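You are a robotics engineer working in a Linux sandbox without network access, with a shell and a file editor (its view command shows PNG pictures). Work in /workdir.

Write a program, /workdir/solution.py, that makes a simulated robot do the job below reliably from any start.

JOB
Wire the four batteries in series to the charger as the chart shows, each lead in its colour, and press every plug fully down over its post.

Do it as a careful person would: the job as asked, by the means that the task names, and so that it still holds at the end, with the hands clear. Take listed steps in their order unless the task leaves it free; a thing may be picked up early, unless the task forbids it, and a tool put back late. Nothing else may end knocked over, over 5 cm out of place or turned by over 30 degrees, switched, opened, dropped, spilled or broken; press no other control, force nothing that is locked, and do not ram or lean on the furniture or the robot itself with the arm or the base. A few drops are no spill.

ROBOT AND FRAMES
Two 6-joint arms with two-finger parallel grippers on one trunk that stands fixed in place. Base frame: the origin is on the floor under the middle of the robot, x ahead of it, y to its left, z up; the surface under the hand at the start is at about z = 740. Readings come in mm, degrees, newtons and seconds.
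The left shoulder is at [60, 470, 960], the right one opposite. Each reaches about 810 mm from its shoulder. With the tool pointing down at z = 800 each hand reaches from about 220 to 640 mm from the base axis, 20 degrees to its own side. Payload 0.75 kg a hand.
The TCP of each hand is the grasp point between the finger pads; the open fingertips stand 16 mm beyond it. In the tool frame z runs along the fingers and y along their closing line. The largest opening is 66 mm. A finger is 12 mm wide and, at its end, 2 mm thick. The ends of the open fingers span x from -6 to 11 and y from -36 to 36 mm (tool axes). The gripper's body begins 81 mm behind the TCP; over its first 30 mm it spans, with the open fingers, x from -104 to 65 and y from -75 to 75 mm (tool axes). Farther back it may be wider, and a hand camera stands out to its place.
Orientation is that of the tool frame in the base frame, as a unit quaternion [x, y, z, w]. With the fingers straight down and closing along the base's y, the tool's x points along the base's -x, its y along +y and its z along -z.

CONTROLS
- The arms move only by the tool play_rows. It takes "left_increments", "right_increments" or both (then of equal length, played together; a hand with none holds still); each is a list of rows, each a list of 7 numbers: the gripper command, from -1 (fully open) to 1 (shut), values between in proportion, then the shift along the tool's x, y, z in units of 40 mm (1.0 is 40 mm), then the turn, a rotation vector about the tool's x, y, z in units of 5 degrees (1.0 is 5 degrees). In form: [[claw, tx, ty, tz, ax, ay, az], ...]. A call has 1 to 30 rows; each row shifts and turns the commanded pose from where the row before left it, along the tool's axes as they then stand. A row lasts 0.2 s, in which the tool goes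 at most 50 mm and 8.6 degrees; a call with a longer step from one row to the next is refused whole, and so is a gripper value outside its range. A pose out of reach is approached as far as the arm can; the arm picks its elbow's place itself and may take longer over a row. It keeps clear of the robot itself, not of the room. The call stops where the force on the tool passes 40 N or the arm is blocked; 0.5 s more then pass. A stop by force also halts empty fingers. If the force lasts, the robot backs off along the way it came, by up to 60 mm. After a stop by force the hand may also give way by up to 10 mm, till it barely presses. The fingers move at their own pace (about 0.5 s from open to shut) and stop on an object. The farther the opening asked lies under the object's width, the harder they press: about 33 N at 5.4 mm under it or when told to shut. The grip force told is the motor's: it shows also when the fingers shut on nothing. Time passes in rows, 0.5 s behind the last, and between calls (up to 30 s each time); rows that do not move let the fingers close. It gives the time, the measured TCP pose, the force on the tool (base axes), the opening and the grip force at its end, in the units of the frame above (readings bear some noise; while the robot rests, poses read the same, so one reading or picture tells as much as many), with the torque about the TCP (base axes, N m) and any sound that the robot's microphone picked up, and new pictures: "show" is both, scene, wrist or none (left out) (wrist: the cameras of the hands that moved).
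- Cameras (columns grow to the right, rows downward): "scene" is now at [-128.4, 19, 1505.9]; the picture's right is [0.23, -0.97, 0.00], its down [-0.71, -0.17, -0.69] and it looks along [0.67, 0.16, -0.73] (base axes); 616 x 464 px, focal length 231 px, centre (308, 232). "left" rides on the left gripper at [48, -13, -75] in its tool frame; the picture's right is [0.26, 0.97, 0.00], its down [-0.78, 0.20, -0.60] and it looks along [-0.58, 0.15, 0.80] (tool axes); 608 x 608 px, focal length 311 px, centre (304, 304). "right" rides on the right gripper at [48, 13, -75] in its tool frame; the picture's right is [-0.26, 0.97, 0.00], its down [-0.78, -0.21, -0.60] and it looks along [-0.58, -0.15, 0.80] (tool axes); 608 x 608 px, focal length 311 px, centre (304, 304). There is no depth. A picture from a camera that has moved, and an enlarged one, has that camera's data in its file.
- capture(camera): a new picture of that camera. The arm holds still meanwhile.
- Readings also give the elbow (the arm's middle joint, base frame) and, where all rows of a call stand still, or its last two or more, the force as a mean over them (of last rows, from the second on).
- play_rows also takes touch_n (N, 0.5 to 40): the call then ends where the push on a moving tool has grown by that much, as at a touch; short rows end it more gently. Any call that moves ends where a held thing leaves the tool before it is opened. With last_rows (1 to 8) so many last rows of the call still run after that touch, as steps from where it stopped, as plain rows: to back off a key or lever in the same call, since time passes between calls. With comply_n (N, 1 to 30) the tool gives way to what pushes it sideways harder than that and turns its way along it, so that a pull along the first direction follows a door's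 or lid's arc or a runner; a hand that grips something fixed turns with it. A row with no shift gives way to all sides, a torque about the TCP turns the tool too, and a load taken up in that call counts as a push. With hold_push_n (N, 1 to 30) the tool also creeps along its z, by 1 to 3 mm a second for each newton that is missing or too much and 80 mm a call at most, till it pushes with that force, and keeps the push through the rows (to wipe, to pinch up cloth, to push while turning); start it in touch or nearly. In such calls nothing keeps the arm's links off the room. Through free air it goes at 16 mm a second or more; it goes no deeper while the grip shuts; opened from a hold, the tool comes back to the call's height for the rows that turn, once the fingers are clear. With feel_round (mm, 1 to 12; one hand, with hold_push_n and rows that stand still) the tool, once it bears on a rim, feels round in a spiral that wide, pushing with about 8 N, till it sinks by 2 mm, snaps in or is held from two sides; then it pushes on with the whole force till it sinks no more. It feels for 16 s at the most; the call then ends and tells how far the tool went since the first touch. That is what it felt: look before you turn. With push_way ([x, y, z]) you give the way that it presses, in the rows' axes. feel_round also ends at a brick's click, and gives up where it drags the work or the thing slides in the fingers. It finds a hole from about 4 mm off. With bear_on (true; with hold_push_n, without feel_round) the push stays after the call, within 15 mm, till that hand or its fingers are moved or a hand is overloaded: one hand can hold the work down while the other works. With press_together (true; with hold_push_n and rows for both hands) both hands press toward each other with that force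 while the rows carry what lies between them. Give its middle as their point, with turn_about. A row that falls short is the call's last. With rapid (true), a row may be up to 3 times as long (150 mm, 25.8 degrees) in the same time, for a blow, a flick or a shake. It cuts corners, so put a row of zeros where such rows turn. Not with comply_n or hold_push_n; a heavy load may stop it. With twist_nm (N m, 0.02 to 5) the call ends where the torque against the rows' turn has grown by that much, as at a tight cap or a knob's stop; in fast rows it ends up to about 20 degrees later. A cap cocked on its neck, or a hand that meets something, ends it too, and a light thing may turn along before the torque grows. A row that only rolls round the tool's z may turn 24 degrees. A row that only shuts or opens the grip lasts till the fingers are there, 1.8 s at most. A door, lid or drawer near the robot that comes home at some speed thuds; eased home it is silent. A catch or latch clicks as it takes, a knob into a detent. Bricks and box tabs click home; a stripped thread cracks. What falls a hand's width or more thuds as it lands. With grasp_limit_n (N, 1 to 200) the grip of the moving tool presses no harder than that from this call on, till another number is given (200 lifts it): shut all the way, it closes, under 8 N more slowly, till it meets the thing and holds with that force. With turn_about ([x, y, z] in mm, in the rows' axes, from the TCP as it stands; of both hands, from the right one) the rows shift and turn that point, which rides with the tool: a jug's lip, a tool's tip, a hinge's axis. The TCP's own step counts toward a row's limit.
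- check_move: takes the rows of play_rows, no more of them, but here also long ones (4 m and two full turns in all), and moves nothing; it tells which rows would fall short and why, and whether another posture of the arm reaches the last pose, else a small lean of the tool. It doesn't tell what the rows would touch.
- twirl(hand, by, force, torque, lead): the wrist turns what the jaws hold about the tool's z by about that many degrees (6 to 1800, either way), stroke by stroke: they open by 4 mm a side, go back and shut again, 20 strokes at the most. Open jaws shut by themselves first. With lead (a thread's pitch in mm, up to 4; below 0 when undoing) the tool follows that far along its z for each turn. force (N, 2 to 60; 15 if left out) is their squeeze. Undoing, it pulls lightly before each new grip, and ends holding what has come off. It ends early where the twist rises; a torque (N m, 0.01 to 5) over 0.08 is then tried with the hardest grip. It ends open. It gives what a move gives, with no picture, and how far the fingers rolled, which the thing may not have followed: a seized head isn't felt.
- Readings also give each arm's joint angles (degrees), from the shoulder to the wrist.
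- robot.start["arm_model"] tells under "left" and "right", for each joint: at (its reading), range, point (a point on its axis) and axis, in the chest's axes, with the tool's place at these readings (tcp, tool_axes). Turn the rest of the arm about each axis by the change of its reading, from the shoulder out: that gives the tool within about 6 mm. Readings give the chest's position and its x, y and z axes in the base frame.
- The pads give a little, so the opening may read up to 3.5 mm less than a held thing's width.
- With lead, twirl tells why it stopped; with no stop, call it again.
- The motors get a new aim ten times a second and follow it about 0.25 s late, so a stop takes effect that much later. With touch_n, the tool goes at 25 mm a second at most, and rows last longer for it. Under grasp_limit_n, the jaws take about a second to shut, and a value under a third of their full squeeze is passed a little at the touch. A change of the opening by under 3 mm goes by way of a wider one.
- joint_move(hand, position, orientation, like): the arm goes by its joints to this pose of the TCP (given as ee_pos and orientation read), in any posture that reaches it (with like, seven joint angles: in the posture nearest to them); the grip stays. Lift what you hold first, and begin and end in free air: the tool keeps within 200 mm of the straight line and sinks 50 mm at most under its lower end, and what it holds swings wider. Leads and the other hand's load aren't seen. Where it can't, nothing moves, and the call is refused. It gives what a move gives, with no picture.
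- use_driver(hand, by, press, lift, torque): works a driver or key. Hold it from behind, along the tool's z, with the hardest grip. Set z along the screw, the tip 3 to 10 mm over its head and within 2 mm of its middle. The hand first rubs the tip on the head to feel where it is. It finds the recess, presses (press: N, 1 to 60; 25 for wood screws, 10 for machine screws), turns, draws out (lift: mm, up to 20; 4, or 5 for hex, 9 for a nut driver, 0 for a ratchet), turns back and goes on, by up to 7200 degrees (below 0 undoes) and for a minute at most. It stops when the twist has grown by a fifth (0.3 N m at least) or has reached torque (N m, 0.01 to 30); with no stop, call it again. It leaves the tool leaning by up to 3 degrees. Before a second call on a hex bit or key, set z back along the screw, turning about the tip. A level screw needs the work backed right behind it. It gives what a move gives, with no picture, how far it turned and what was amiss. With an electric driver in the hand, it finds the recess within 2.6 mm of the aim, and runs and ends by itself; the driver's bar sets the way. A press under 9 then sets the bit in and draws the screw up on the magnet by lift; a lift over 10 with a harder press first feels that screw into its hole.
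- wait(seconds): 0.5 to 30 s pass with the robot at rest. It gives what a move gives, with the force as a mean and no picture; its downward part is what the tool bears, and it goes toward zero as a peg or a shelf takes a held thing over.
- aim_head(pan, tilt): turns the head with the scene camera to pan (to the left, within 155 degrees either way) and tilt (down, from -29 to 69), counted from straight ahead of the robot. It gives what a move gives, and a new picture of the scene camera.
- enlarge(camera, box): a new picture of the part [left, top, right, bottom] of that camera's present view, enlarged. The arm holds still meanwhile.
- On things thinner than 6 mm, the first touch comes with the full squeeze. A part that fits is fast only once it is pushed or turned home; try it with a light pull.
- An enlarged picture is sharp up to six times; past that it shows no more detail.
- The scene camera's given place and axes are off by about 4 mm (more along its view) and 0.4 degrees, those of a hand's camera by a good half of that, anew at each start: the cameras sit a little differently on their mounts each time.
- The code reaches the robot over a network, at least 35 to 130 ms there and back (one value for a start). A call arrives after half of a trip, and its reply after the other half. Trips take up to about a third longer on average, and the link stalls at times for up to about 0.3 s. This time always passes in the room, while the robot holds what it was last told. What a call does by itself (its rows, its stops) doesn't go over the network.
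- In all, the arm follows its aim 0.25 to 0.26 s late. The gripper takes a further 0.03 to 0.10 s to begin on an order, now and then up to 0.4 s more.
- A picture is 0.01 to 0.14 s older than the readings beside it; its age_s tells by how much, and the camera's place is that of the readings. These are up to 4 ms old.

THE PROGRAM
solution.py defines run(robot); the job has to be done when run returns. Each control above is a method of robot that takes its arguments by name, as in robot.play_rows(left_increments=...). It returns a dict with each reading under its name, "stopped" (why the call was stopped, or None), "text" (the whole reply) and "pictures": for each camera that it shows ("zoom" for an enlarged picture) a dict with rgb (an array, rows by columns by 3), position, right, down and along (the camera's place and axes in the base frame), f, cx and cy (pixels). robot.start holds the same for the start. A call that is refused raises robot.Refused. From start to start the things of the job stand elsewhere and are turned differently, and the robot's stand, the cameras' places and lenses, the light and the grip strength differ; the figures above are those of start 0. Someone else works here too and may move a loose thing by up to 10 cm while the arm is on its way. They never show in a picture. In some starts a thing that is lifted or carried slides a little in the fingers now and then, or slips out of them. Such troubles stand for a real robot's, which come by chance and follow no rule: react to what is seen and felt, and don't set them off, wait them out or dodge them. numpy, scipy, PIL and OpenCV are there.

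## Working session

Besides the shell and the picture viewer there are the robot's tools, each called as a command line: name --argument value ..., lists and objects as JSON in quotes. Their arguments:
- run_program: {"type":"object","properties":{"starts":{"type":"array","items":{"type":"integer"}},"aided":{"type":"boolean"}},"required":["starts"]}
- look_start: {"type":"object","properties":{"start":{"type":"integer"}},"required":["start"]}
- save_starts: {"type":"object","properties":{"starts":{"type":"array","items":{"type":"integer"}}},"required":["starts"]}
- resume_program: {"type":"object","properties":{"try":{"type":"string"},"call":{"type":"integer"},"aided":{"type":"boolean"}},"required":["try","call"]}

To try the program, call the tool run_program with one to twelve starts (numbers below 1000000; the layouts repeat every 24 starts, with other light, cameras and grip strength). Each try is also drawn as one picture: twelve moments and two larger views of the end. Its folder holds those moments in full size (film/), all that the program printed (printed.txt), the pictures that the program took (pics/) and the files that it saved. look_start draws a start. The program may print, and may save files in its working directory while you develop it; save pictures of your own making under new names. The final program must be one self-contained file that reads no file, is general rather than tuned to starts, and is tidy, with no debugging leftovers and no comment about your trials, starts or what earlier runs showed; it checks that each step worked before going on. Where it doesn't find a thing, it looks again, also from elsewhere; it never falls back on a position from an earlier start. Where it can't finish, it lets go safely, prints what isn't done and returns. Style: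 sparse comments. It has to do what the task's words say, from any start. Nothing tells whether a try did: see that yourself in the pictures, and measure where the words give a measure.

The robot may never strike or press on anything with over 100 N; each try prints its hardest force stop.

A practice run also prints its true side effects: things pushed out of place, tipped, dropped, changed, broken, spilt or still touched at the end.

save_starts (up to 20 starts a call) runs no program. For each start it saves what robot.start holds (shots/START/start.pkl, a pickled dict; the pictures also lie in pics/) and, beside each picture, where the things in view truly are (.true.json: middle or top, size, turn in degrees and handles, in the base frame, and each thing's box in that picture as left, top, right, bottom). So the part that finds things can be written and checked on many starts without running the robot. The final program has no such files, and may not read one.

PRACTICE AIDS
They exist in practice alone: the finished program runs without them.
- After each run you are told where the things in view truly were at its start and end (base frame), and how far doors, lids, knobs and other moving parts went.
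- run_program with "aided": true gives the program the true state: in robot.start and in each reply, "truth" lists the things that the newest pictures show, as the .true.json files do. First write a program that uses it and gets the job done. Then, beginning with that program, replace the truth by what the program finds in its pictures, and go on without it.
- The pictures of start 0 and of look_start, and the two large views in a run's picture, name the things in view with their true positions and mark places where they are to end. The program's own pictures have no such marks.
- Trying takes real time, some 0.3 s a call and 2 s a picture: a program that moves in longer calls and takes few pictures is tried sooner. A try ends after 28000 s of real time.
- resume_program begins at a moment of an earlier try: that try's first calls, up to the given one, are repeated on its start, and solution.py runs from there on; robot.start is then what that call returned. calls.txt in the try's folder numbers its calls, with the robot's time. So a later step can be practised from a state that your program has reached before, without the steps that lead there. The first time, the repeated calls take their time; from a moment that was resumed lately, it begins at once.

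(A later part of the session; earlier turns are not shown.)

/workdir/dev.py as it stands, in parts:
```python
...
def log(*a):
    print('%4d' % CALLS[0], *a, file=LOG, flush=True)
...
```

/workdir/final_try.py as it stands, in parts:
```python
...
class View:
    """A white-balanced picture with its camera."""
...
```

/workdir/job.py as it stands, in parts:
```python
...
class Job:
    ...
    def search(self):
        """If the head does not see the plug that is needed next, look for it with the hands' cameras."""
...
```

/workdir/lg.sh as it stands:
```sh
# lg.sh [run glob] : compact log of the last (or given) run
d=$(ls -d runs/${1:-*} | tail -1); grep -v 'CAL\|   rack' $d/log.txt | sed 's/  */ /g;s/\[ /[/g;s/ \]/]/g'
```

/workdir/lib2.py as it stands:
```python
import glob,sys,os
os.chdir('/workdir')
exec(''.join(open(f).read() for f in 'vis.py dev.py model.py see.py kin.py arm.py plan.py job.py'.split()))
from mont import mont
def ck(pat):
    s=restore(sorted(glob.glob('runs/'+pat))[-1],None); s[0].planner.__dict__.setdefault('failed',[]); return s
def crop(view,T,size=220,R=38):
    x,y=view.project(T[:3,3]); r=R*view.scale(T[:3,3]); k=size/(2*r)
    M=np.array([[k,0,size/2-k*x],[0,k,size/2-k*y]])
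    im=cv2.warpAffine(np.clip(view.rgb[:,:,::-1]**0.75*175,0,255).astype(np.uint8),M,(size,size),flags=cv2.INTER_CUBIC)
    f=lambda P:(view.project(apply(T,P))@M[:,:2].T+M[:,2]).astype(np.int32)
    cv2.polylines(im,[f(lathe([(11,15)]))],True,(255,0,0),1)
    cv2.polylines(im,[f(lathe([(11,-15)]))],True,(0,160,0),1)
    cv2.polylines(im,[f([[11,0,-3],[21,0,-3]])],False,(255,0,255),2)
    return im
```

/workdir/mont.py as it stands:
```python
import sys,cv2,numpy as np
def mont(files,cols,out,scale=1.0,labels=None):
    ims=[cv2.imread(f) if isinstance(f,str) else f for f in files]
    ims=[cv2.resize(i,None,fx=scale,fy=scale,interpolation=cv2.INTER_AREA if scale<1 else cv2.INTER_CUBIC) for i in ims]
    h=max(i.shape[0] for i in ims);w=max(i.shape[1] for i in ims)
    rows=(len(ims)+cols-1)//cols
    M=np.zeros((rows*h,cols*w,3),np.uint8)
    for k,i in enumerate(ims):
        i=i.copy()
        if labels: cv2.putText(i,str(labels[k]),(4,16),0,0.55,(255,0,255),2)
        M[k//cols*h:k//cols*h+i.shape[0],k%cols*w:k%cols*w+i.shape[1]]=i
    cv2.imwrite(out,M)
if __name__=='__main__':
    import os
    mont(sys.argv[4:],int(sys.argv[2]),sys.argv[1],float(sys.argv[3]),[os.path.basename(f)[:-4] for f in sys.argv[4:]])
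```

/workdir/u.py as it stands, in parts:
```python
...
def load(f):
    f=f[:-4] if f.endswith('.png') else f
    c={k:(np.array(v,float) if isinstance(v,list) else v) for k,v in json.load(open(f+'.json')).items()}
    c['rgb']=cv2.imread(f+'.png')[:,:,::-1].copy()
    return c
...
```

View /workdir/viz/a.png

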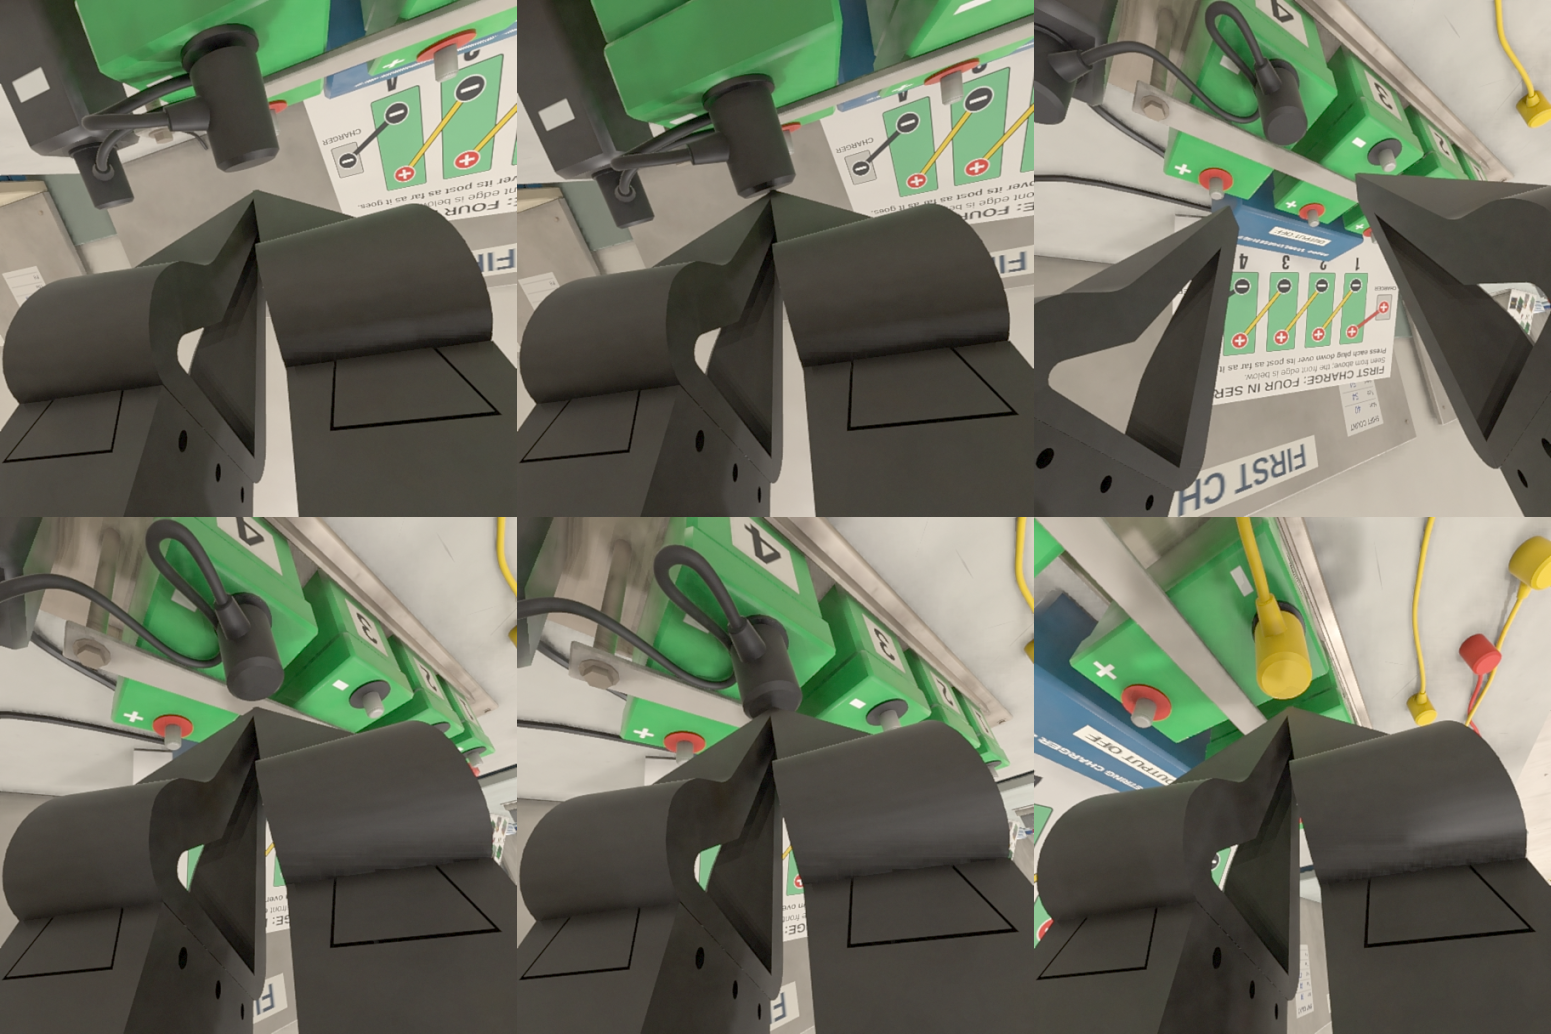

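View /workdir/viz/b.png

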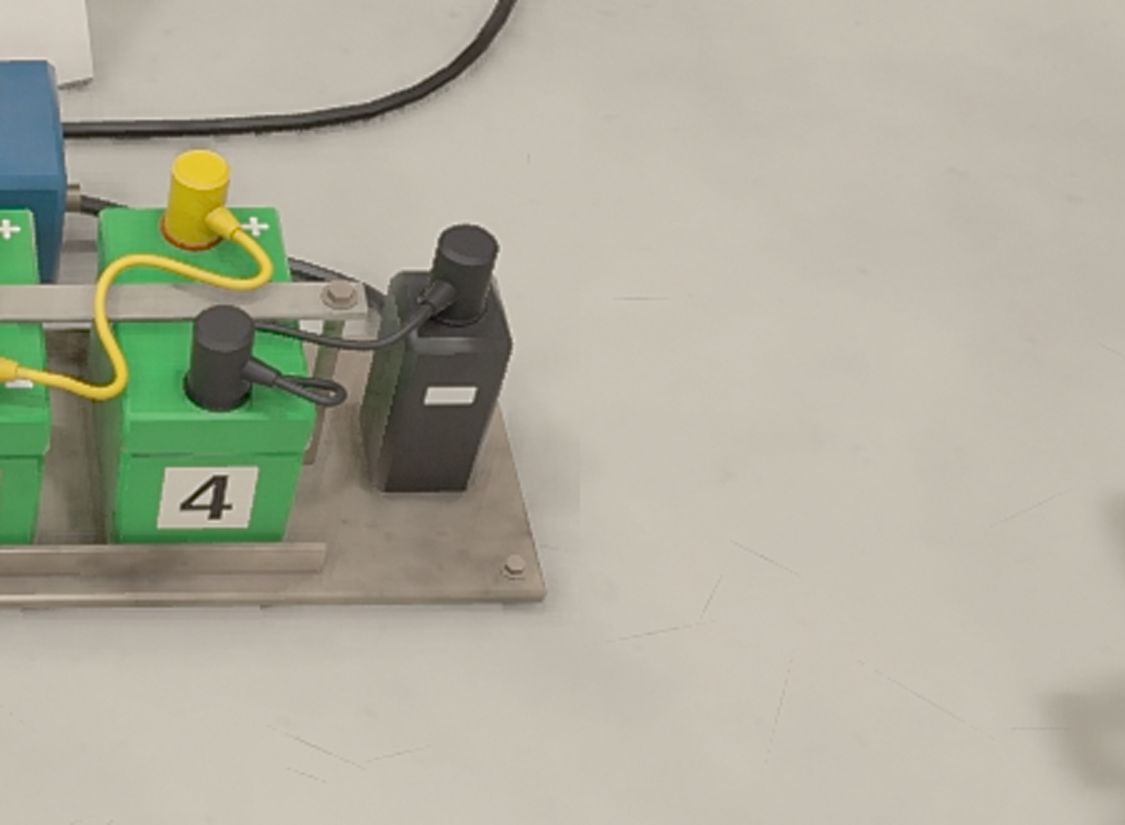

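```bash
cd /workdir && cat > t43.py <<'E'
import glob,re,sys,numpy as np
posts=['charger -','4 -','3 -','4 +','2 -','3 +','1 -','2 +','charger +','1 +']
print(' '*14,'  '.join('%14s'%p for p in posts))
for run in sorted(sum((glob.glob('runs/'+g) for g in sys.argv[1:]),[])):
    L=open(run+'/log.txt').read().split('\n')
    H={p:[] for p in posts}; F={p:[] for p in posts}; last=None
    for l in L:
        m=re.search(r'proud (\S+ \S) (\S+)',l)
        if m: H[m[1]].append(float(m[2]))
        m=re.search(r'posted (\S+ \S) ',l)
        if m: last=m[1]
        m=re.search(r'  press \[(.*?)\]',l)
        if m: F[last].append(float(m[1].split()[2]))
    if not all(H.values()): continue
    u=np.median([H[p][-1] for p in posts])
    print('%-14s'%run[5:].replace('start',''),'  '.join('%5.1f f%4.1f x%d'%(H[p][-1]-u,F[p][-1],len(F[p]))+' ' for p in posts),'u %.1f'%u)
E
python3 t43.py '038*' '043*' '048*' '049*'
```

```text
                    charger -             4 -             3 -             4 +             2 -             3 +             1 -             2 +       charger +             1 +
038_105         -0.4 f 0.2 x1    -0.1 f-0.9 x1     0.1 f-0.8 x1    -0.4 f 0.8 x1     0.1 f-0.4 x1     0.3 f-0.6 x1     0.1 f-0.1 x1     0.2 f 0.2 x1    -0.1 f 0.2 x1    -0.2 f 0.3 x1  u -1.2
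038_108         -0.4 f 0.3 x1     0.0 f-0.5 x1     0.1 f-0.7 x2    -0.1 f 0.1 x1     0.0 f-0.0 x1     0.2 f 1.0 x1     0.2 f 0.1 x1     0.1 f 0.2 x1    -0.4 f-0.8 x1    -0.5 f 0.7 x1  u -1.1
038_118         -0.3 f-0.1 x1    -0.0 f 0.0 x1     0.1 f-2.5 x1    -0.4 f 0.1 x1     0.2 f-0.2 x1     0.6 f-0.2 x1    -0.0 f 0.0 x1     0.4 f 0.2 x1    -0.1 f 0.4 x1     0.6 f 0.2 x1  u -1.4
043_24           0.0 f 0.6 x1     0.0 f 0.3 x1     0.3 f 0.2 x3    -0.1 f 0.3 x1     0.0 f 0.0 x1     0.1 f 0.1 x1     0.1 f-0.2 x1     0.2 f 0.2 x1     0.0 f 0.1 x1    -0.2 f 0.3 x1  u -1.1
043_27           0.9 f 1.6 x2     0.0 f-0.9 x1     0.0 f-0.3 x1    -0.4 f 0.3 x1     0.0 f 0.2 x1     0.1 f 0.4 x1    -0.1 f 0.2 x2     0.0 f 0.1 x1     0.3 f 1.6 x1    -0.2 f 0.7 x1  u -1.1
043_293         -0.4 f 0.0 x1     0.1 f-0.6 x1    -0.1 f-2.0 x1    -0.4 f-0.2 x1     0.1 f-0.5 x1     0.2 f-0.4 x1     0.1 f-0.2 x1     0.1 f 0.1 x1    -0.2 f-0.1 x1    -0.4 f 0.3 x1  u -1.2
043_41          -0.2 f 0.2 x1    -0.1 f-0.3 x1     0.0 f-0.3 x1    -0.1 f-4.1 x1     0.3 f-0.1 x1     0.1 f-0.2 x1     0.0 f 0.1 x1     0.2 f 0.0 x1    -0.2 f 0.0 x1    -0.4 f 0.9 x1  u -1.1
043_67          -0.2 f-0.2 x1    -0.1 f 0.0 x1     0.2 f-0.4 x1    -0.3 f 1.0 x1     0.2 f-0.3 x1    -0.1 f-0.1 x1     0.4 f 0.1 x1     0.1 f 0.3 x1     0.2 f 0.2 x1    -0.2 f 0.9 x1  u -1.1
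048_25          -0.3 f 0.1 x1    -0.1 f-0.2 x1     0.1 f-0.6 x1    -0.1 f-0.0 x1     0.2 f-0.5 x1     0.5 f 0.0 x1     0.2 f-0.3 x1     0.5 f 0.1 x1    -0.2 f 0.0 x1    -0.3 f 0.3 x1  u -1.4
048_40           0.7 f 0.6 x2    -0.0 f-0.6 x1     0.2 f 1.2 x1    -0.1 f 0.4 x1    -0.0 f-0.2 x1     0.4 f 0.6 x1     0.1 f-0.2 x1     0.4 f 0.1 x1    -0.2 f 0.2 x1    -0.3 f-0.1 x1  u -1.4
048_42          -0.2 f 0.5 x1     0.1 f 0.1 x1     0.5 f 1.6 x1    -0.2 f 1.3 x1     0.2 f 0.0 x1     0.1 f-0.1 x1     0.1 f-0.2 x1    -0.1 f 0.1 x1    -0.2 f-0.0 x2    -0.4 f 0.5 x1  u -1.1
048_48          -0.3 f 0.1 x1     0.1 f-0.4 x1     0.0 f-2.2 x1    -0.3 f-0.1 x1     0.0 f-0.9 x1     0.2 f 0.0 x1     0.0 f 0.1 x1     0.1 f 0.1 x1     0.5 f 0.6 x1    -0.2 f 0.9 x1  u -1.2
048_71           0.0 f 0.4 x1    -0.1 f-0.2 x2     0.0 f-0.2 x1    -0.1 f 1.2 x1     0.2 f-0.0 x1     0.2 f-0.1 x1     0.0 f-0.0 x1     0.2 f 0.1 x1    -0.1 f 0.4 x1    -0.2 f 0.3 x1  u -1.2
049_2003        -0.2 f 0.1 x1    -0.4 f-1.2 x1     0.3 f-1.2 x1    -0.2 f-0.3 x1     0.1 f-0.5 x1     0.5 f 0.5 x1     0.2 f-0.1 x1     0.3 f 0.2 x1    -0.1 f 0.3 x1    -0.4 f 0.6 x1  u -1.4
049_2007         0.2 f 0.6 x2     0.3 f 0.1 x1     0.4 f 0.2 x1    -0.3 f 1.0 x1     0.0 f 0.3 x1     0.1 f-0.0 x1     0.0 f 0.0 x1     0.0 f 0.1 x1     0.0 f-0.1 x1    -0.3 f 0.5 x1  u -1.1
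049_2012        -0.4 f 0.1 x1     0.1 f-0.9 x1    -0.1 f-0.9 x1    -0.6 f 0.2 x1     0.2 f-0.4 x1     0.4 f-0.3 x1     0.2 f-0.3 x1     0.3 f 0.2 x1    -0.4 f 0.1 x1    -0.5 f 0.2 x1  u -1.2
049_2018        -0.1 f 0.3 x1     0.1 f-1.8 x1    -0.1 f-0.3 x1    -0.2 f 0.3 x1     0.2 f-0.7 x1     0.2 f-0.0 x1     0.1 f-0.2 x1     0.3 f-0.0 x1    -0.1 f-0.2 x1    -0.2 f 0.3 x1  u -1.2
049_2022        -0.1 f 0.2 x1     1.2 f 1.2 x2     0.3 f-0.2 x1    -0.4 f 0.4 x1    -0.2 f 1.3 x1     0.3 f 1.0 x1     0.1 f 0.1 x1     0.3 f 0.3 x1    -0.1 f 0.1 x1    -0.3 f 0.3 x1  u -1.3
049_2023        -0.3 f 0.3 x1    -2.4 f-0.5 x1     0.2 f-1.2 x1    -0.3 f 0.8 x1     0.2 f-0.3 x1     0.6 f-0.1 x1     0.5 f-0.1 x2     0.6 f 0.3 x1    -0.2 f 0.3 x1    -0.3 f 0.6 x1  u -1.4
```

```bash
cd /workdir && python3 - <<'E'
import cv2,numpy as np,glob
from mont import mont
ims=[];lab=[]
for d in sorted(glob.glob('runs/043*')+glob.glob('runs/048*')+glob.glob('runs/049*')):
    z=sorted(glob.glob(d+'/pics/*zoom.png'))[-3:]
    Z=np.hstack([cv2.imread(f) for f in z]); Z=(255*(Z/255.)**0.7).astype(np.uint8)
    ims.append(Z[20:250,560:1300]); lab.append(d[5:])
mont(ims,2,'viz/a.png',1.05,lab)
E
```

```text
(no output)
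```

View /workdir/viz/a.png

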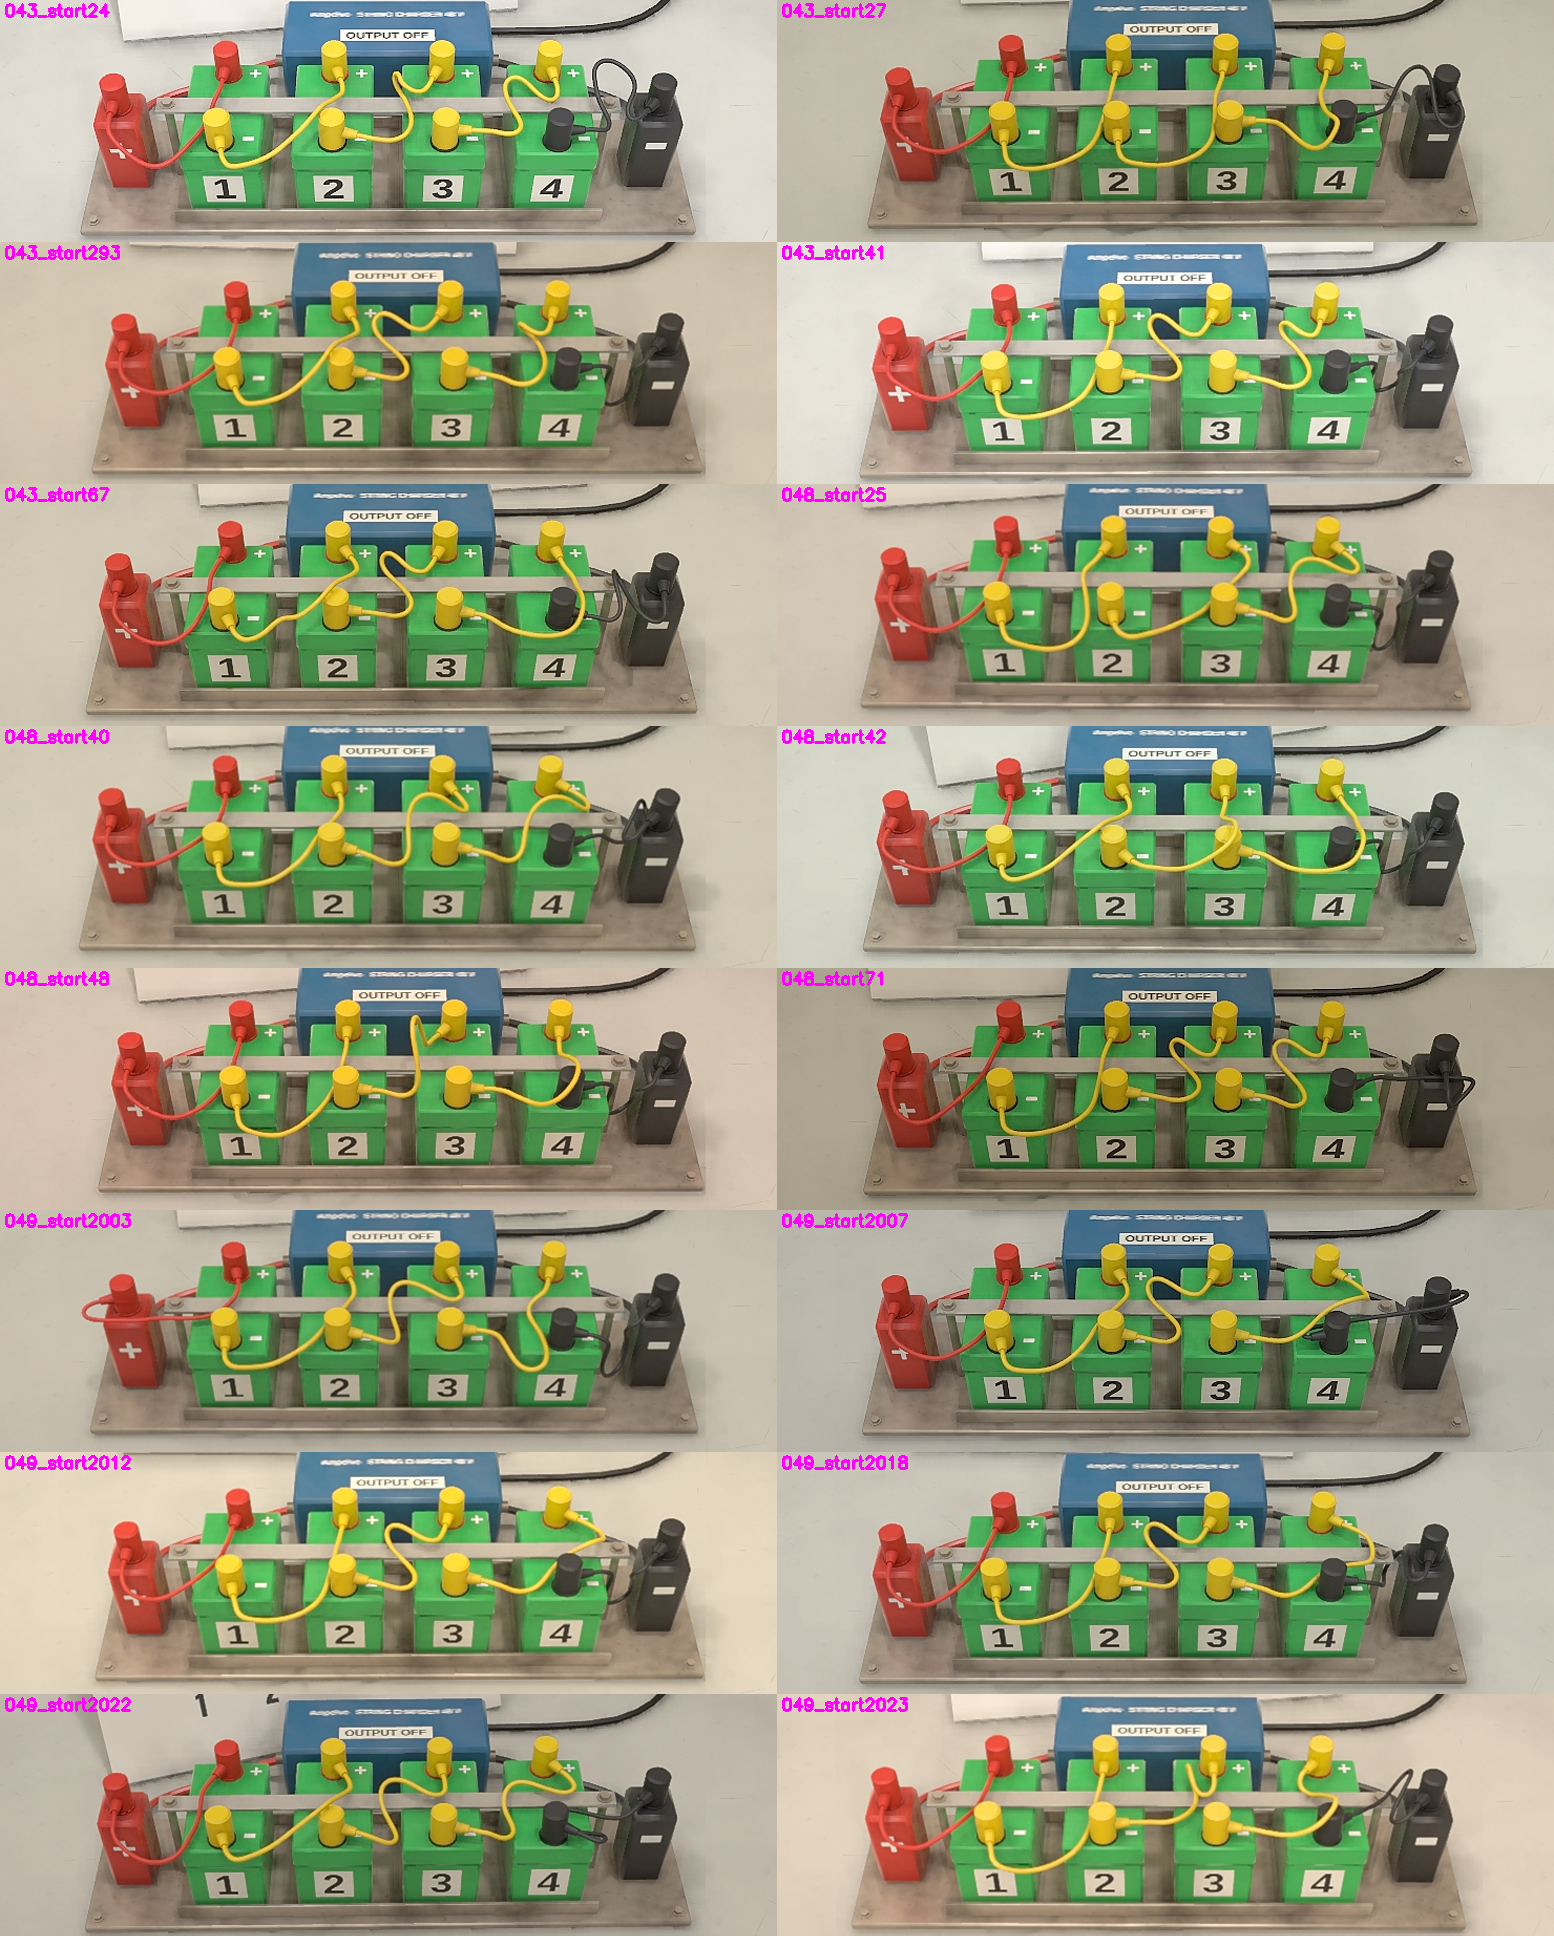

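```bash
cd /workdir && sh lg.sh 049_start2007 | grep  'PLAN\|RETRY\|FREE\|adapt\|press\|second\|posted\|TURNED' | cut -c1-190 | head -32; echo; grep -h 'PLAN right black.*-> [4c]' runs/04[389]*/log.txt runs/038*/log.txt | sed 's/  */ /g;s/PLAN right black p\[[^]]*\]//' | cut -c1-110; python3 - <<'E'
import cv2,numpy as np,glob
from mont import mont
P='runs/049_start2022/pics/'
def g(f): return (255*(cv2.imread(P+f)/255.)**0.6).astype(np.uint8)
mont([g(f) for f in ('067_right.png','069_right.png','097_right.png')],3,'viz/a.png',0.85)
E
```

```text
 6 PLAN right black p[420.3 -411.2 755.5] tilt 3 boot 76/-1 -> 4 - boot -60 lay -105 cost 7.7 grip az 180 tilt 30 [22. 45. 97. -29. 59. 150.]
 12 adapt 0 0.0
 13 RETRY the right arm stopped: stopped in row 13 (right hand): the held thing left the tool; the commanded pose is now the measured one
 21 PLAN right black p[523.6 -396.8 751.] tilt 90 boot 91/1 -> charger - boot -160 lay -115 cost 20.0 grip az -90 tilt 65 [6. 71. 42. 4. 92. 7.]
 26 adapt 0 0.0
 41 posted charger - [0.3 0.3 -3.2] lean [-0.6 12.7] 53/104 core 1.00
 46 press [-0.3 -4. -1.8] F [-8.9 0.9 31.7]
 53 FREE charger - D 152 az -123 p[477.1 -368.8 751.] tilt 90 boot 92/9 top rel -56 share 0.62 link 0.92
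 53 second 14.6 stand inf
 53 PLAN right black p[477.1 -368.8 751.] tilt 90 boot 92/9 -> 4 - boot -120 cost 14.6 grip az 110 tilt 65 [22. 39. 113. -66. 20. -97.]
 55 second inf stand inf
 55 PLAN right black p[559.1 -240.5 850.] tilt 0 boot -164/0 -> charger - boot -60 lay -105 cost 12.7 grip az 170 tilt 30 [28. 40. 82. -20. 31. 41.]
 65 adapt 0 0.0
 80 posted charger - [1.3 -0.6 1.1] lean [1.2 0.2] 39/69 core 0.96
 85 press [-0.7 -2.7 0.6] F [-1.7 -3.4 34.1]
 92 FREE charger - D 169 az -100 p[529.5 -406.9 751.] tilt 90 boot 48/72 top rel 58 share 0.77 link 0.88
 92 PLAN right black p[529.5 -406.9 751.] tilt 90 boot 48/72 -> 4 - boot 110 cost 10.5 grip az -160 tilt 50 [-4. 75. 40. 26. 97. 36.]
 98 adapt 0 0.1
 112 posted 4 - [0.6 -1.2 -1.2] lean [-2.5 3.3] 36/79 core 1.00
 118 press [-2.1 -0.5 0.1] F [8.5 10.9 35.9]
 124 PLAN right yellow p[410.9 -322.2 755.3] tilt 1 boot 95/-1 -> 3 - boot -100 lay -145 cost 4.6 grip az 180 tilt 30 [36. 47. 94. -30. 60. 146.]
 130 adapt 0 0.0
 146 posted 3 - [-0.3 0. 2.2] lean [1.3 3.8] 75/90 core 1.00
 151 press [-1. -2.3 0.2] F [-4.2 -5.5 30.3]
 157 FREE 3 - D 161 az -132 p[408.8 -172.4 751.] tilt 90 boot -19/29 top rel 23 share 0.69 link 0.97
 157 PLAN right yellow p[408.8 -172.4 751.] tilt 90 boot -19/29 -> 4 + boot -150 cost 5.0 grip az -120 tilt 50 [27. 43. 112. 104. 28. 43.]
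 162 adapt 0 0.6
 183 posted 4 + [-0.2 -0.4 0.2] lean [-0.4 2.7] 87/124 core 1.00
 188 press [0.1 -1.2 1.] F [7.7 2.4 30.2]
 195 PLAN left yellow p[436.3 109. 755.2] tilt 1 boot -82/0 -> 2 - boot -100 lay -145 cost 9.2 grip az 10 tilt 45 [-34. 49. 99. -105. 25. 134.]
 202 adapt 0 0.0
 218 posted 2 - [-0. 0.8 -0.1] lean [0.2 0.7] 91/113 core 1.00

 27  tilt 90 boot 100/70 -> 4 - boot -80 lay -125 cost 20.5 grip az 150 tilt 65 [-30. 30. 134. 87. 21. 61.]
 62  tilt 90 boot 21/-1 -> charger - boot 140 cost 6.7 grip az -80 tilt 50 [ 7. 53. 88. 52. 53. 38.]
 27  tilt 1 boot -94/-0 -> 4 - boot -70 lay -115 cost 5.2 grip az 180 tilt 30 [ 29. 44. 99. 56. 30. -105.]
 63  tilt 90 boot 10/70 -> charger - boot -150 cost 5.8 grip az -160 tilt 50 [ 5. 52. 91. 51. 55. 48.]
 94  tilt 0 boot -151/0 -> charger - boot -151 cost 0.0 grip az 180 tilt 30 [ 23. 39. 84. 6. 27. -10.]
 27  tilt 4 boot 66/3 -> 4 - boot -80 lay -125 cost 4.6 grip az 180 tilt 30 [ 19. 37. 113. -28. 51. 157.]
 64  tilt 90 boot 36/6 -> charger - boot 150 cost 4.1 grip az -100 tilt 50 [ 8. 59. 74. 34. 75. 47.]
 26  tilt 3 boot 89/-2 -> 4 - boot -70 lay -115 cost 5.2 grip az 180 tilt 30 [ 20. 46. 96. -42. 55. 139.]
 64  tilt 90 boot 45/5 -> charger - boot 140 cost 4.4 grip az -90 tilt 50 [ 7. 65. 62. 29. 80. 36.]
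 27  tilt 2 boot -83/1 -> charger - boot 170 lay -145 cost 8.8 grip az -140 tilt 30 [ 21. 51. 80. 30. 65. -131
 63  tilt 90 boot 83/-7 -> 4 - boot -110 cost 5.0 grip az 90 tilt 50 [ 42. 40. 124. -101. 35. -35.]
 6  tilt 4 boot 80/-2 -> 4 - boot -90 lay -135 cost 4.3 grip az 180 tilt 30 [ 30. 43. 102. -35. 56. 148.]
 40  tilt 90 boot 7/-7 -> charger - boot 140 cost 3.8 grip az -80 tilt 50 [ 8. 46. 105. 61. 46. 32.]
 6  tilt 5 boot 84/-2 -> 4 - boot -70 lay -115 cost 5.2 grip az 180 tilt 30 [ 24. 47. 94. -35. 58. 148.]
 40  tilt 90 boot 36/4 -> charger - boot 140 cost 4.2 grip az -90 tilt 50 [ 5. 61. 70. 37. 73. 41.]
 107  tilt 0 boot 143/0 -> charger - boot 143 cost 0.3 grip az -20 tilt 25 [ 16. 61. 41. 24. 86. -107.]
 6  tilt 2 boot 91/-1 -> 4 - boot -70 lay -115 cost 6.2 grip az 180 tilt 30 [ 27. 43. 102. -41. 50. 143.]
 40  tilt 90 boot 35/5 -> charger - boot 140 cost 4.6 grip az -90 tilt 50 [ 6. 58. 77. 35. 67. 36.]
 6  tilt 2 boot 111/-2 -> 4 - boot -80 lay -125 cost 4.7 grip az 180 tilt 30 [ 42. 46. 96. -39. 52. 143.]
 40  tilt 90 boot 12/-12 -> charger - boot 140 cost 3.9 grip az -80 tilt 50 [ 5. 51. 93. 49. 54. 51.]
 26  tilt 2 boot 72/-0 -> 4 - boot -110 lay -155 cost 6.0 grip az -170 tilt 30 [ 42. 45. 98. -24. 61. 155.]
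 59  tilt 0 boot -110/0 -> 4 - boot -60 lay -105 cost 7.8 grip az 180 tilt 30 [ 29. 43. 76. 29. 40. -61.]
 98  tilt 90 boot 2/38 -> charger - boot -180 cost 6.8 grip az -130 tilt 50 [ 2. 54. 85. 50. 55. 56.]
 6  tilt 4 boot 87/-2 -> 4 - boot -100 lay -145 cost 4.2 grip az 180 tilt 30 [ 20. 46. 96. -34. 56. 140.]
 42  tilt 90 boot 9/-19 -> charger - boot 140 cost 3.8 grip az -70 tilt 50 [ 7. 47. 103. 63. 50. 40.]
 6  tilt 3 boot 76/-1 -> 4 - boot -60 lay -105 cost 7.7 grip az 180 tilt 30 [ 22. 45. 97. -29. 59. 150.]
 21  tilt 90 boot 91/1 -> charger - boot -160 lay -115 cost 20.0 grip az -90 tilt 65 [ 6. 71. 42. 4. 92. 7.]
 53  tilt 90 boot 92/9 -> 4 - boot -120 cost 14.6 grip az 110 tilt 65 [ 22. 39. 113. -66. 20. -97.]
 55  tilt 0 boot -164/0 -> charger - boot -60 lay -105 cost 12.7 grip az 170 tilt 30 [ 28. 40. 82. -20. 31. 41
 92  tilt 90 boot 48/72 -> 4 - boot 110 cost 10.5 grip az -160 tilt 50 [-4. 75. 40. 26. 97. 36.]
 6  tilt 5 boot 115/-4 -> 4 - boot -80 lay -125 cost 4.6 grip az 180 tilt 30 [ 16. 51. 86. -49. 46. 117.]
 41  tilt 90 boot 33/7 -> charger - boot 150 cost 4.0 grip az -100 tilt 50 [ 6. 60. 71. 35. 76. 46.]
 6  tilt 1 boot -56/1 -> 4 - boot -90 lay -135 cost 4.3 grip az 180 tilt 30 [ 21. 44. 99. 33. 51. -131.]
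 37  tilt 90 boot 11/20 -> charger - boot 160 cost 4.1 grip az -110 tilt 50 [ 7. 50. 95. 48. 54. 47.]
 6  tilt 4 boot 98/-2 -> charger - boot 130 lay 175 cost 4.4 grip az -10 tilt 30 [ -5. 42. 102. 44. 42. -128.]
 38  tilt 90 boot 43/27 -> 4 - boot -50 cost 4.3 grip az 120 tilt 50 [ 58. 53. 88. -46. 60. -45.]
 52  tilt 90 boot -5/15 -> 4 - boot -110 cost 8.5 grip az 110 tilt 60 [ 52. 74. 39. -15. 93. -31.]
 60  tilt 90 boot -5/15 -> 4 - boot -100 cost 8.6 grip az 100 tilt 65 [ 54. 66. 54. -20. 78. -23.]
 68  tilt 90 boot -5/15 -> 4 - boot -100 cost 8.6 grip az 100 tilt 65 [ 54. 66. 54. -20. 78. -23.]
 76  tilt 90 boot -5/15 -> 4 - boot -100 cost 8.6 grip az 100 tilt 65 [ 54. 66. 54. -20. 78. -23.]
 107  tilt 0 boot -131/0 -> 4 - boot -131 cost 0.0 grip az 180 tilt 30 [ 33. 40. 82. 14. 28. -26.]
 22  tilt 2 boot -79/1 -> 4 - boot -60 lay -105 cost 7.3 grip az 180 tilt 30 [ 47. 47. 93. 51. 30. -98.]
 54  tilt 90 boot 23/87 -> charger - boot 150 cost 6.8 grip az 180 tilt 50 [ 2. 61. 71. 40. 73. 49.]
 6  tilt 3 boot 60/0 -> 4 - boot -80 lay -125 cost 4.7 grip az -170 tilt 25 [ 37. 41. 103. -16. 60. 159.]
 40  tilt 90 boot 19/-9 -> charger - boot 130 cost 3.8 grip az -80 tilt 50 [ 4. 52. 90. 50. 60. 41.]
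 6  tilt 2 boot 90/-2 -> 4 - boot -80 lay -125 cost 4.6 grip az 180 tilt 30 [ 38. 37. 114. -33. 54. 156.]
 55  tilt 0 boot -81/0 -> 4 - boot -81 cost 0.4 grip az 20 tilt 25 [ 44. 62. 39. -25. 86. 110.]
 85  tilt 0 boot -73/0 -> 4 - boot -60 lay -105 cost 15.4 grip az 180 tilt 30 [ 25. 54. 55. 32. 69. -92.]
 126  tilt 90 boot 52/28 -> charger - boot 170 cost 5.8 grip az -120 tilt 50 [ 6. 69. 52. 25. 90. 40.]
 138  tilt 0 boot -62/0 -> 4 - boot 110 lay 155 cost 17.2 grip az 10 tilt 30 [ 46. 60. 44. -31. 81. 106.]
 188  tilt 0 boot 106/0 -> 4 - boot 106 cost 0.2 grip az -170 tilt 25 [ 44. 64. 35. -24. 89. 112.]
 214  tilt 0 boot 115/0 -> 4 - boot -100 lay -145 cost 6.3 grip az -170 tilt 30 [ 46. 62. 42. -30. 84. 108.]
 269  tilt 0 boot -101/0 -> 4 - boot -101 cost 0.5 grip az 160 tilt 30 [ 30. 41. 79. 25. 35. -45.]
 302  tilt 1 boot 55/1 -> charger - boot 130 cost 0.8 grip az 10 tilt 15 [ 19. 39. 104. 22. 27. -63.]
 6  tilt 4 boot 98/-3 -> charger - boot 130 lay 175 cost 4.4 grip az -10 tilt 30 [ -5. 42. 102. 43. 42. -129.]
 38  tilt 90 boot 46/34 -> 4 - boot -50 cost 4.3 grip az 120 tilt 50 [ 60. 52. 90. -51. 56. -38.]
 23  tilt 2 boot 100/-1 -> 4 - boot -100 lay -145 cost 4.3 grip az 180 tilt 30 [ 44. 47. 93. -27. 62. 143.]
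 55  tilt 90 boot -0/-10 -> charger - boot 150 cost 3.8 grip az -80 tilt 50 [ 7. 44. 109. 70. 44. 39.]
 68  tilt 0 boot -101/0 -> 4 - boot -100 lay -145 cost 15.3 grip az 180 tilt 30 [ 26. 46. 72. 34. 49. -73.]
 102  tilt 90 boot 7/-7 -> charger - boot 150 cost 3.8 grip az -80 tilt 50 [ 9. 45. 107. 67. 46. 36.]
 6  tilt 3 boot 71/-1 -> 4 - boot -90 lay -135 cost 4.4 grip az -170 tilt 30 [ 33. 38. 113. -31. 53. 157.]
 40  tilt 90 boot 9/-9 -> charger - boot 140 cost 3.8 grip az -80 tilt 50 [ 6. 47. 101. 56. 49. 43.]
 6  tilt 3 boot 87/-1 -> 4 - boot -100 lay -145 cost 4.2 grip az 180 tilt 30 [ 19. 47. 94. -32. 57. 138.]
 39  tilt 90 boot -8/-12 -> charger - boot 150 cost 3.8 grip az -80 tilt 50 [ 7. 43. 111. 76. 42. 43.]
 6  tilt 3 boot 66/-0 -> 4 - boot -80 lay -125 cost 4.7 grip az -170 tilt 30 [ 34. 42. 106. -24. 57. 159.]
 40  tilt 90 boot 18/-8 -> charger - boot 130 cost 3.9 grip az -80 tilt 50 [ 3. 51. 93. 51. 56. 41.]
 6  tilt 3 boot 64/-1 -> 4 - boot -90 lay -135 cost 4.3 grip az -170 tilt 30 [ 31. 39. 112. -23. 58. 156.]
 40  tilt 90 boot -7/-3 -> charger - boot 140 cost 3.8 grip az -90 tilt 50 [ 4. 45. 106. 69. 46. 46.]
 6  tilt 3 boot 76/-1 -> 4 - boot -60 lay -105 cost 7.7 grip az 180 tilt 30 [ 22. 45. 97. -29. 60. 151.]
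 40  tilt 90 boot 43/-3 -> charger - boot 140 cost 4.5 grip az -90 tilt 50 [ 6. 69. 54. 30. 87. 48.]
 6  tilt 3 boot 89/-2 -> 4 - boot -70 lay -115 cost 5.2 grip az 180 tilt 30 [ 19. 45. 97. -44. 54. 139.]
 40  tilt 90 boot 33/7 -> charger - boot 150 cost 4.4 grip az -100 tilt 50 [ 7. 61. 70. 32. 75. 47.]
 22  tilt 1 boot 66/-0 -> 4 - boot -60 lay -105 cost 7.5 grip az 10 tilt 30 [ 9. 29. 135. 85. 27. -149.]
 55  tilt 90 boot 42/57 -> charger - boot -160 cost 7.5 grip az -150 tilt 50 [ 5. 70. 52. 30. 87. 43.]
 6  tilt 3 boot -82/1 -> charger - boot 130 lay 175 cost 4.4 grip az -10 tilt 30 [ 51. 63. 59. -17. 80. 153.]
 40  tilt 90 boot 41/1 -> 4 - boot -90 cost 3.9 grip az 90 tilt 50 [ 57. 53. 87. -43. 59. -40.]
```

View /workdir/viz/a.png

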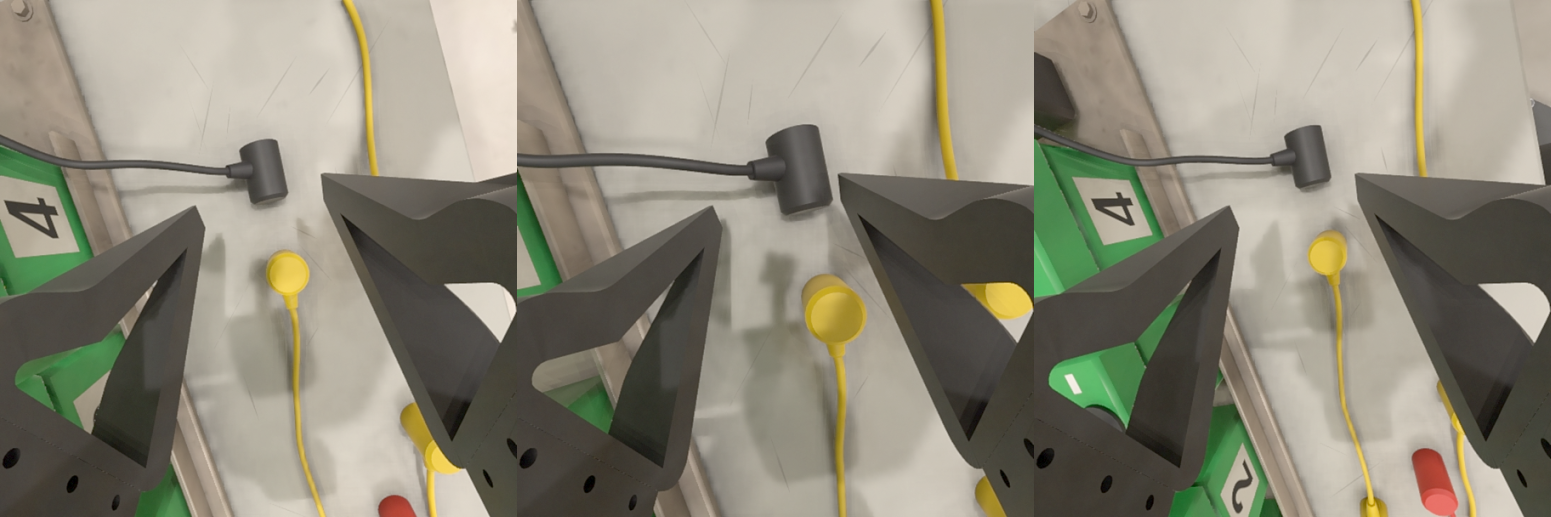

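```bash
cd /workdir && cat u.py | head -20; cat > t44.py <<'E'
exec(open('lib2.py').read())
import u
P='runs/049_start2022/pics/'
ims=[]
for f in ('067_right','069_right','097_right'):
    v=View(u.load(P+f+'.png'))
    hi=v.rgb.max(2)
    ims+=[np.dstack([(v.map['black']*255).astype(np.uint8)]*3)[100:300,200:400],np.dstack([np.clip(hi*255,0,255).astype(np.uint8)]*3)[100:300,200:400]]
    print(np.round(hi[200 if f[1:3]!='97' else 180,285:345:3],2).tolist())
mont(ims,6,'viz/a.png',1.25)
E
python3 t44.py
```

```text
import json,cv2,numpy as np
np.set_printoptions(precision=1, suppress=True, linewidth=200)
def load(f):
    f=f[:-4] if f.endswith('.png') else f
    c={k:(np.array(v,float) if isinstance(v,list) else v) for k,v in json.load(open(f+'.json')).items()}
    c['rgb']=cv2.imread(f+'.png')[:,:,::-1].copy()
    return c
def ray(c,u,v):
    d=c['along']+c['right']*(u-c['cx'])/c['f']+c['down']*(v-c['cy'])/c['f']
    return d/np.linalg.norm(d)
def onz(c,u,v,z):
    d=ray(c,u,v);return c['position']+d*(z-c['position'][2])/d[2]
def proj(c,P):
    d=np.asarray(P,float)-c['position'];z=d@c['along']
    return np.stack([c['cx']+c['f']*(d@c['right'])/z,c['cy']+c['f']*(d@c['down'])/z],-1)
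[0.3499999940395355, 0.3400000035762787, 0.3400000035762787, 0.33000001311302185, 0.2199999988079071, 0.2199999988079071, 0.25999999046325684, 0.3499999940395355, 0.4300000071525574, 0.44999998807907104, 0.4000000059604645, 0.38999998569488525, 0.36000001430511475, 0.3199999928474426, 0.25999999046325684, 0.25, 0.46000000834465027, 0.949999988079071, 0.9399999976158142, 0.9800000190734863]
[0.28999999165534973, 0.28999999165534973, 0.28999999165534973, 0.27000001072883606, 0.27000001072883606, 0.25999999046325684, 0.25, 0.23000000417232513, 0.23000000417232513, 0.23000000417232513, 0.1899999976158142, 0.18000000715255737, 0.2199999988079071, 0.25, 0.3199999928474426, 0.3799999952316284, 0.4399999976158142, 0.4399999976158142, 0.4000000059604645, 0.4000000059604645]
[0.18000000715255737, 0.20999999344348907, 0.2199999988079071, 0.23999999463558197, 0.25999999046325684, 0.28999999165534973, 0.3199999928474426, 0.33000001311302185, 0.18000000715255737, 0.23000000417232513, 0.3199999928474426, 0.4099999964237213, 0.4399999976158142, 0.4099999964237213, 0.3799999952316284, 0.3499999940395355, 0.3199999928474426, 0.25999999046325684, 0.23000000417232513, 0.23000000417232513]
```

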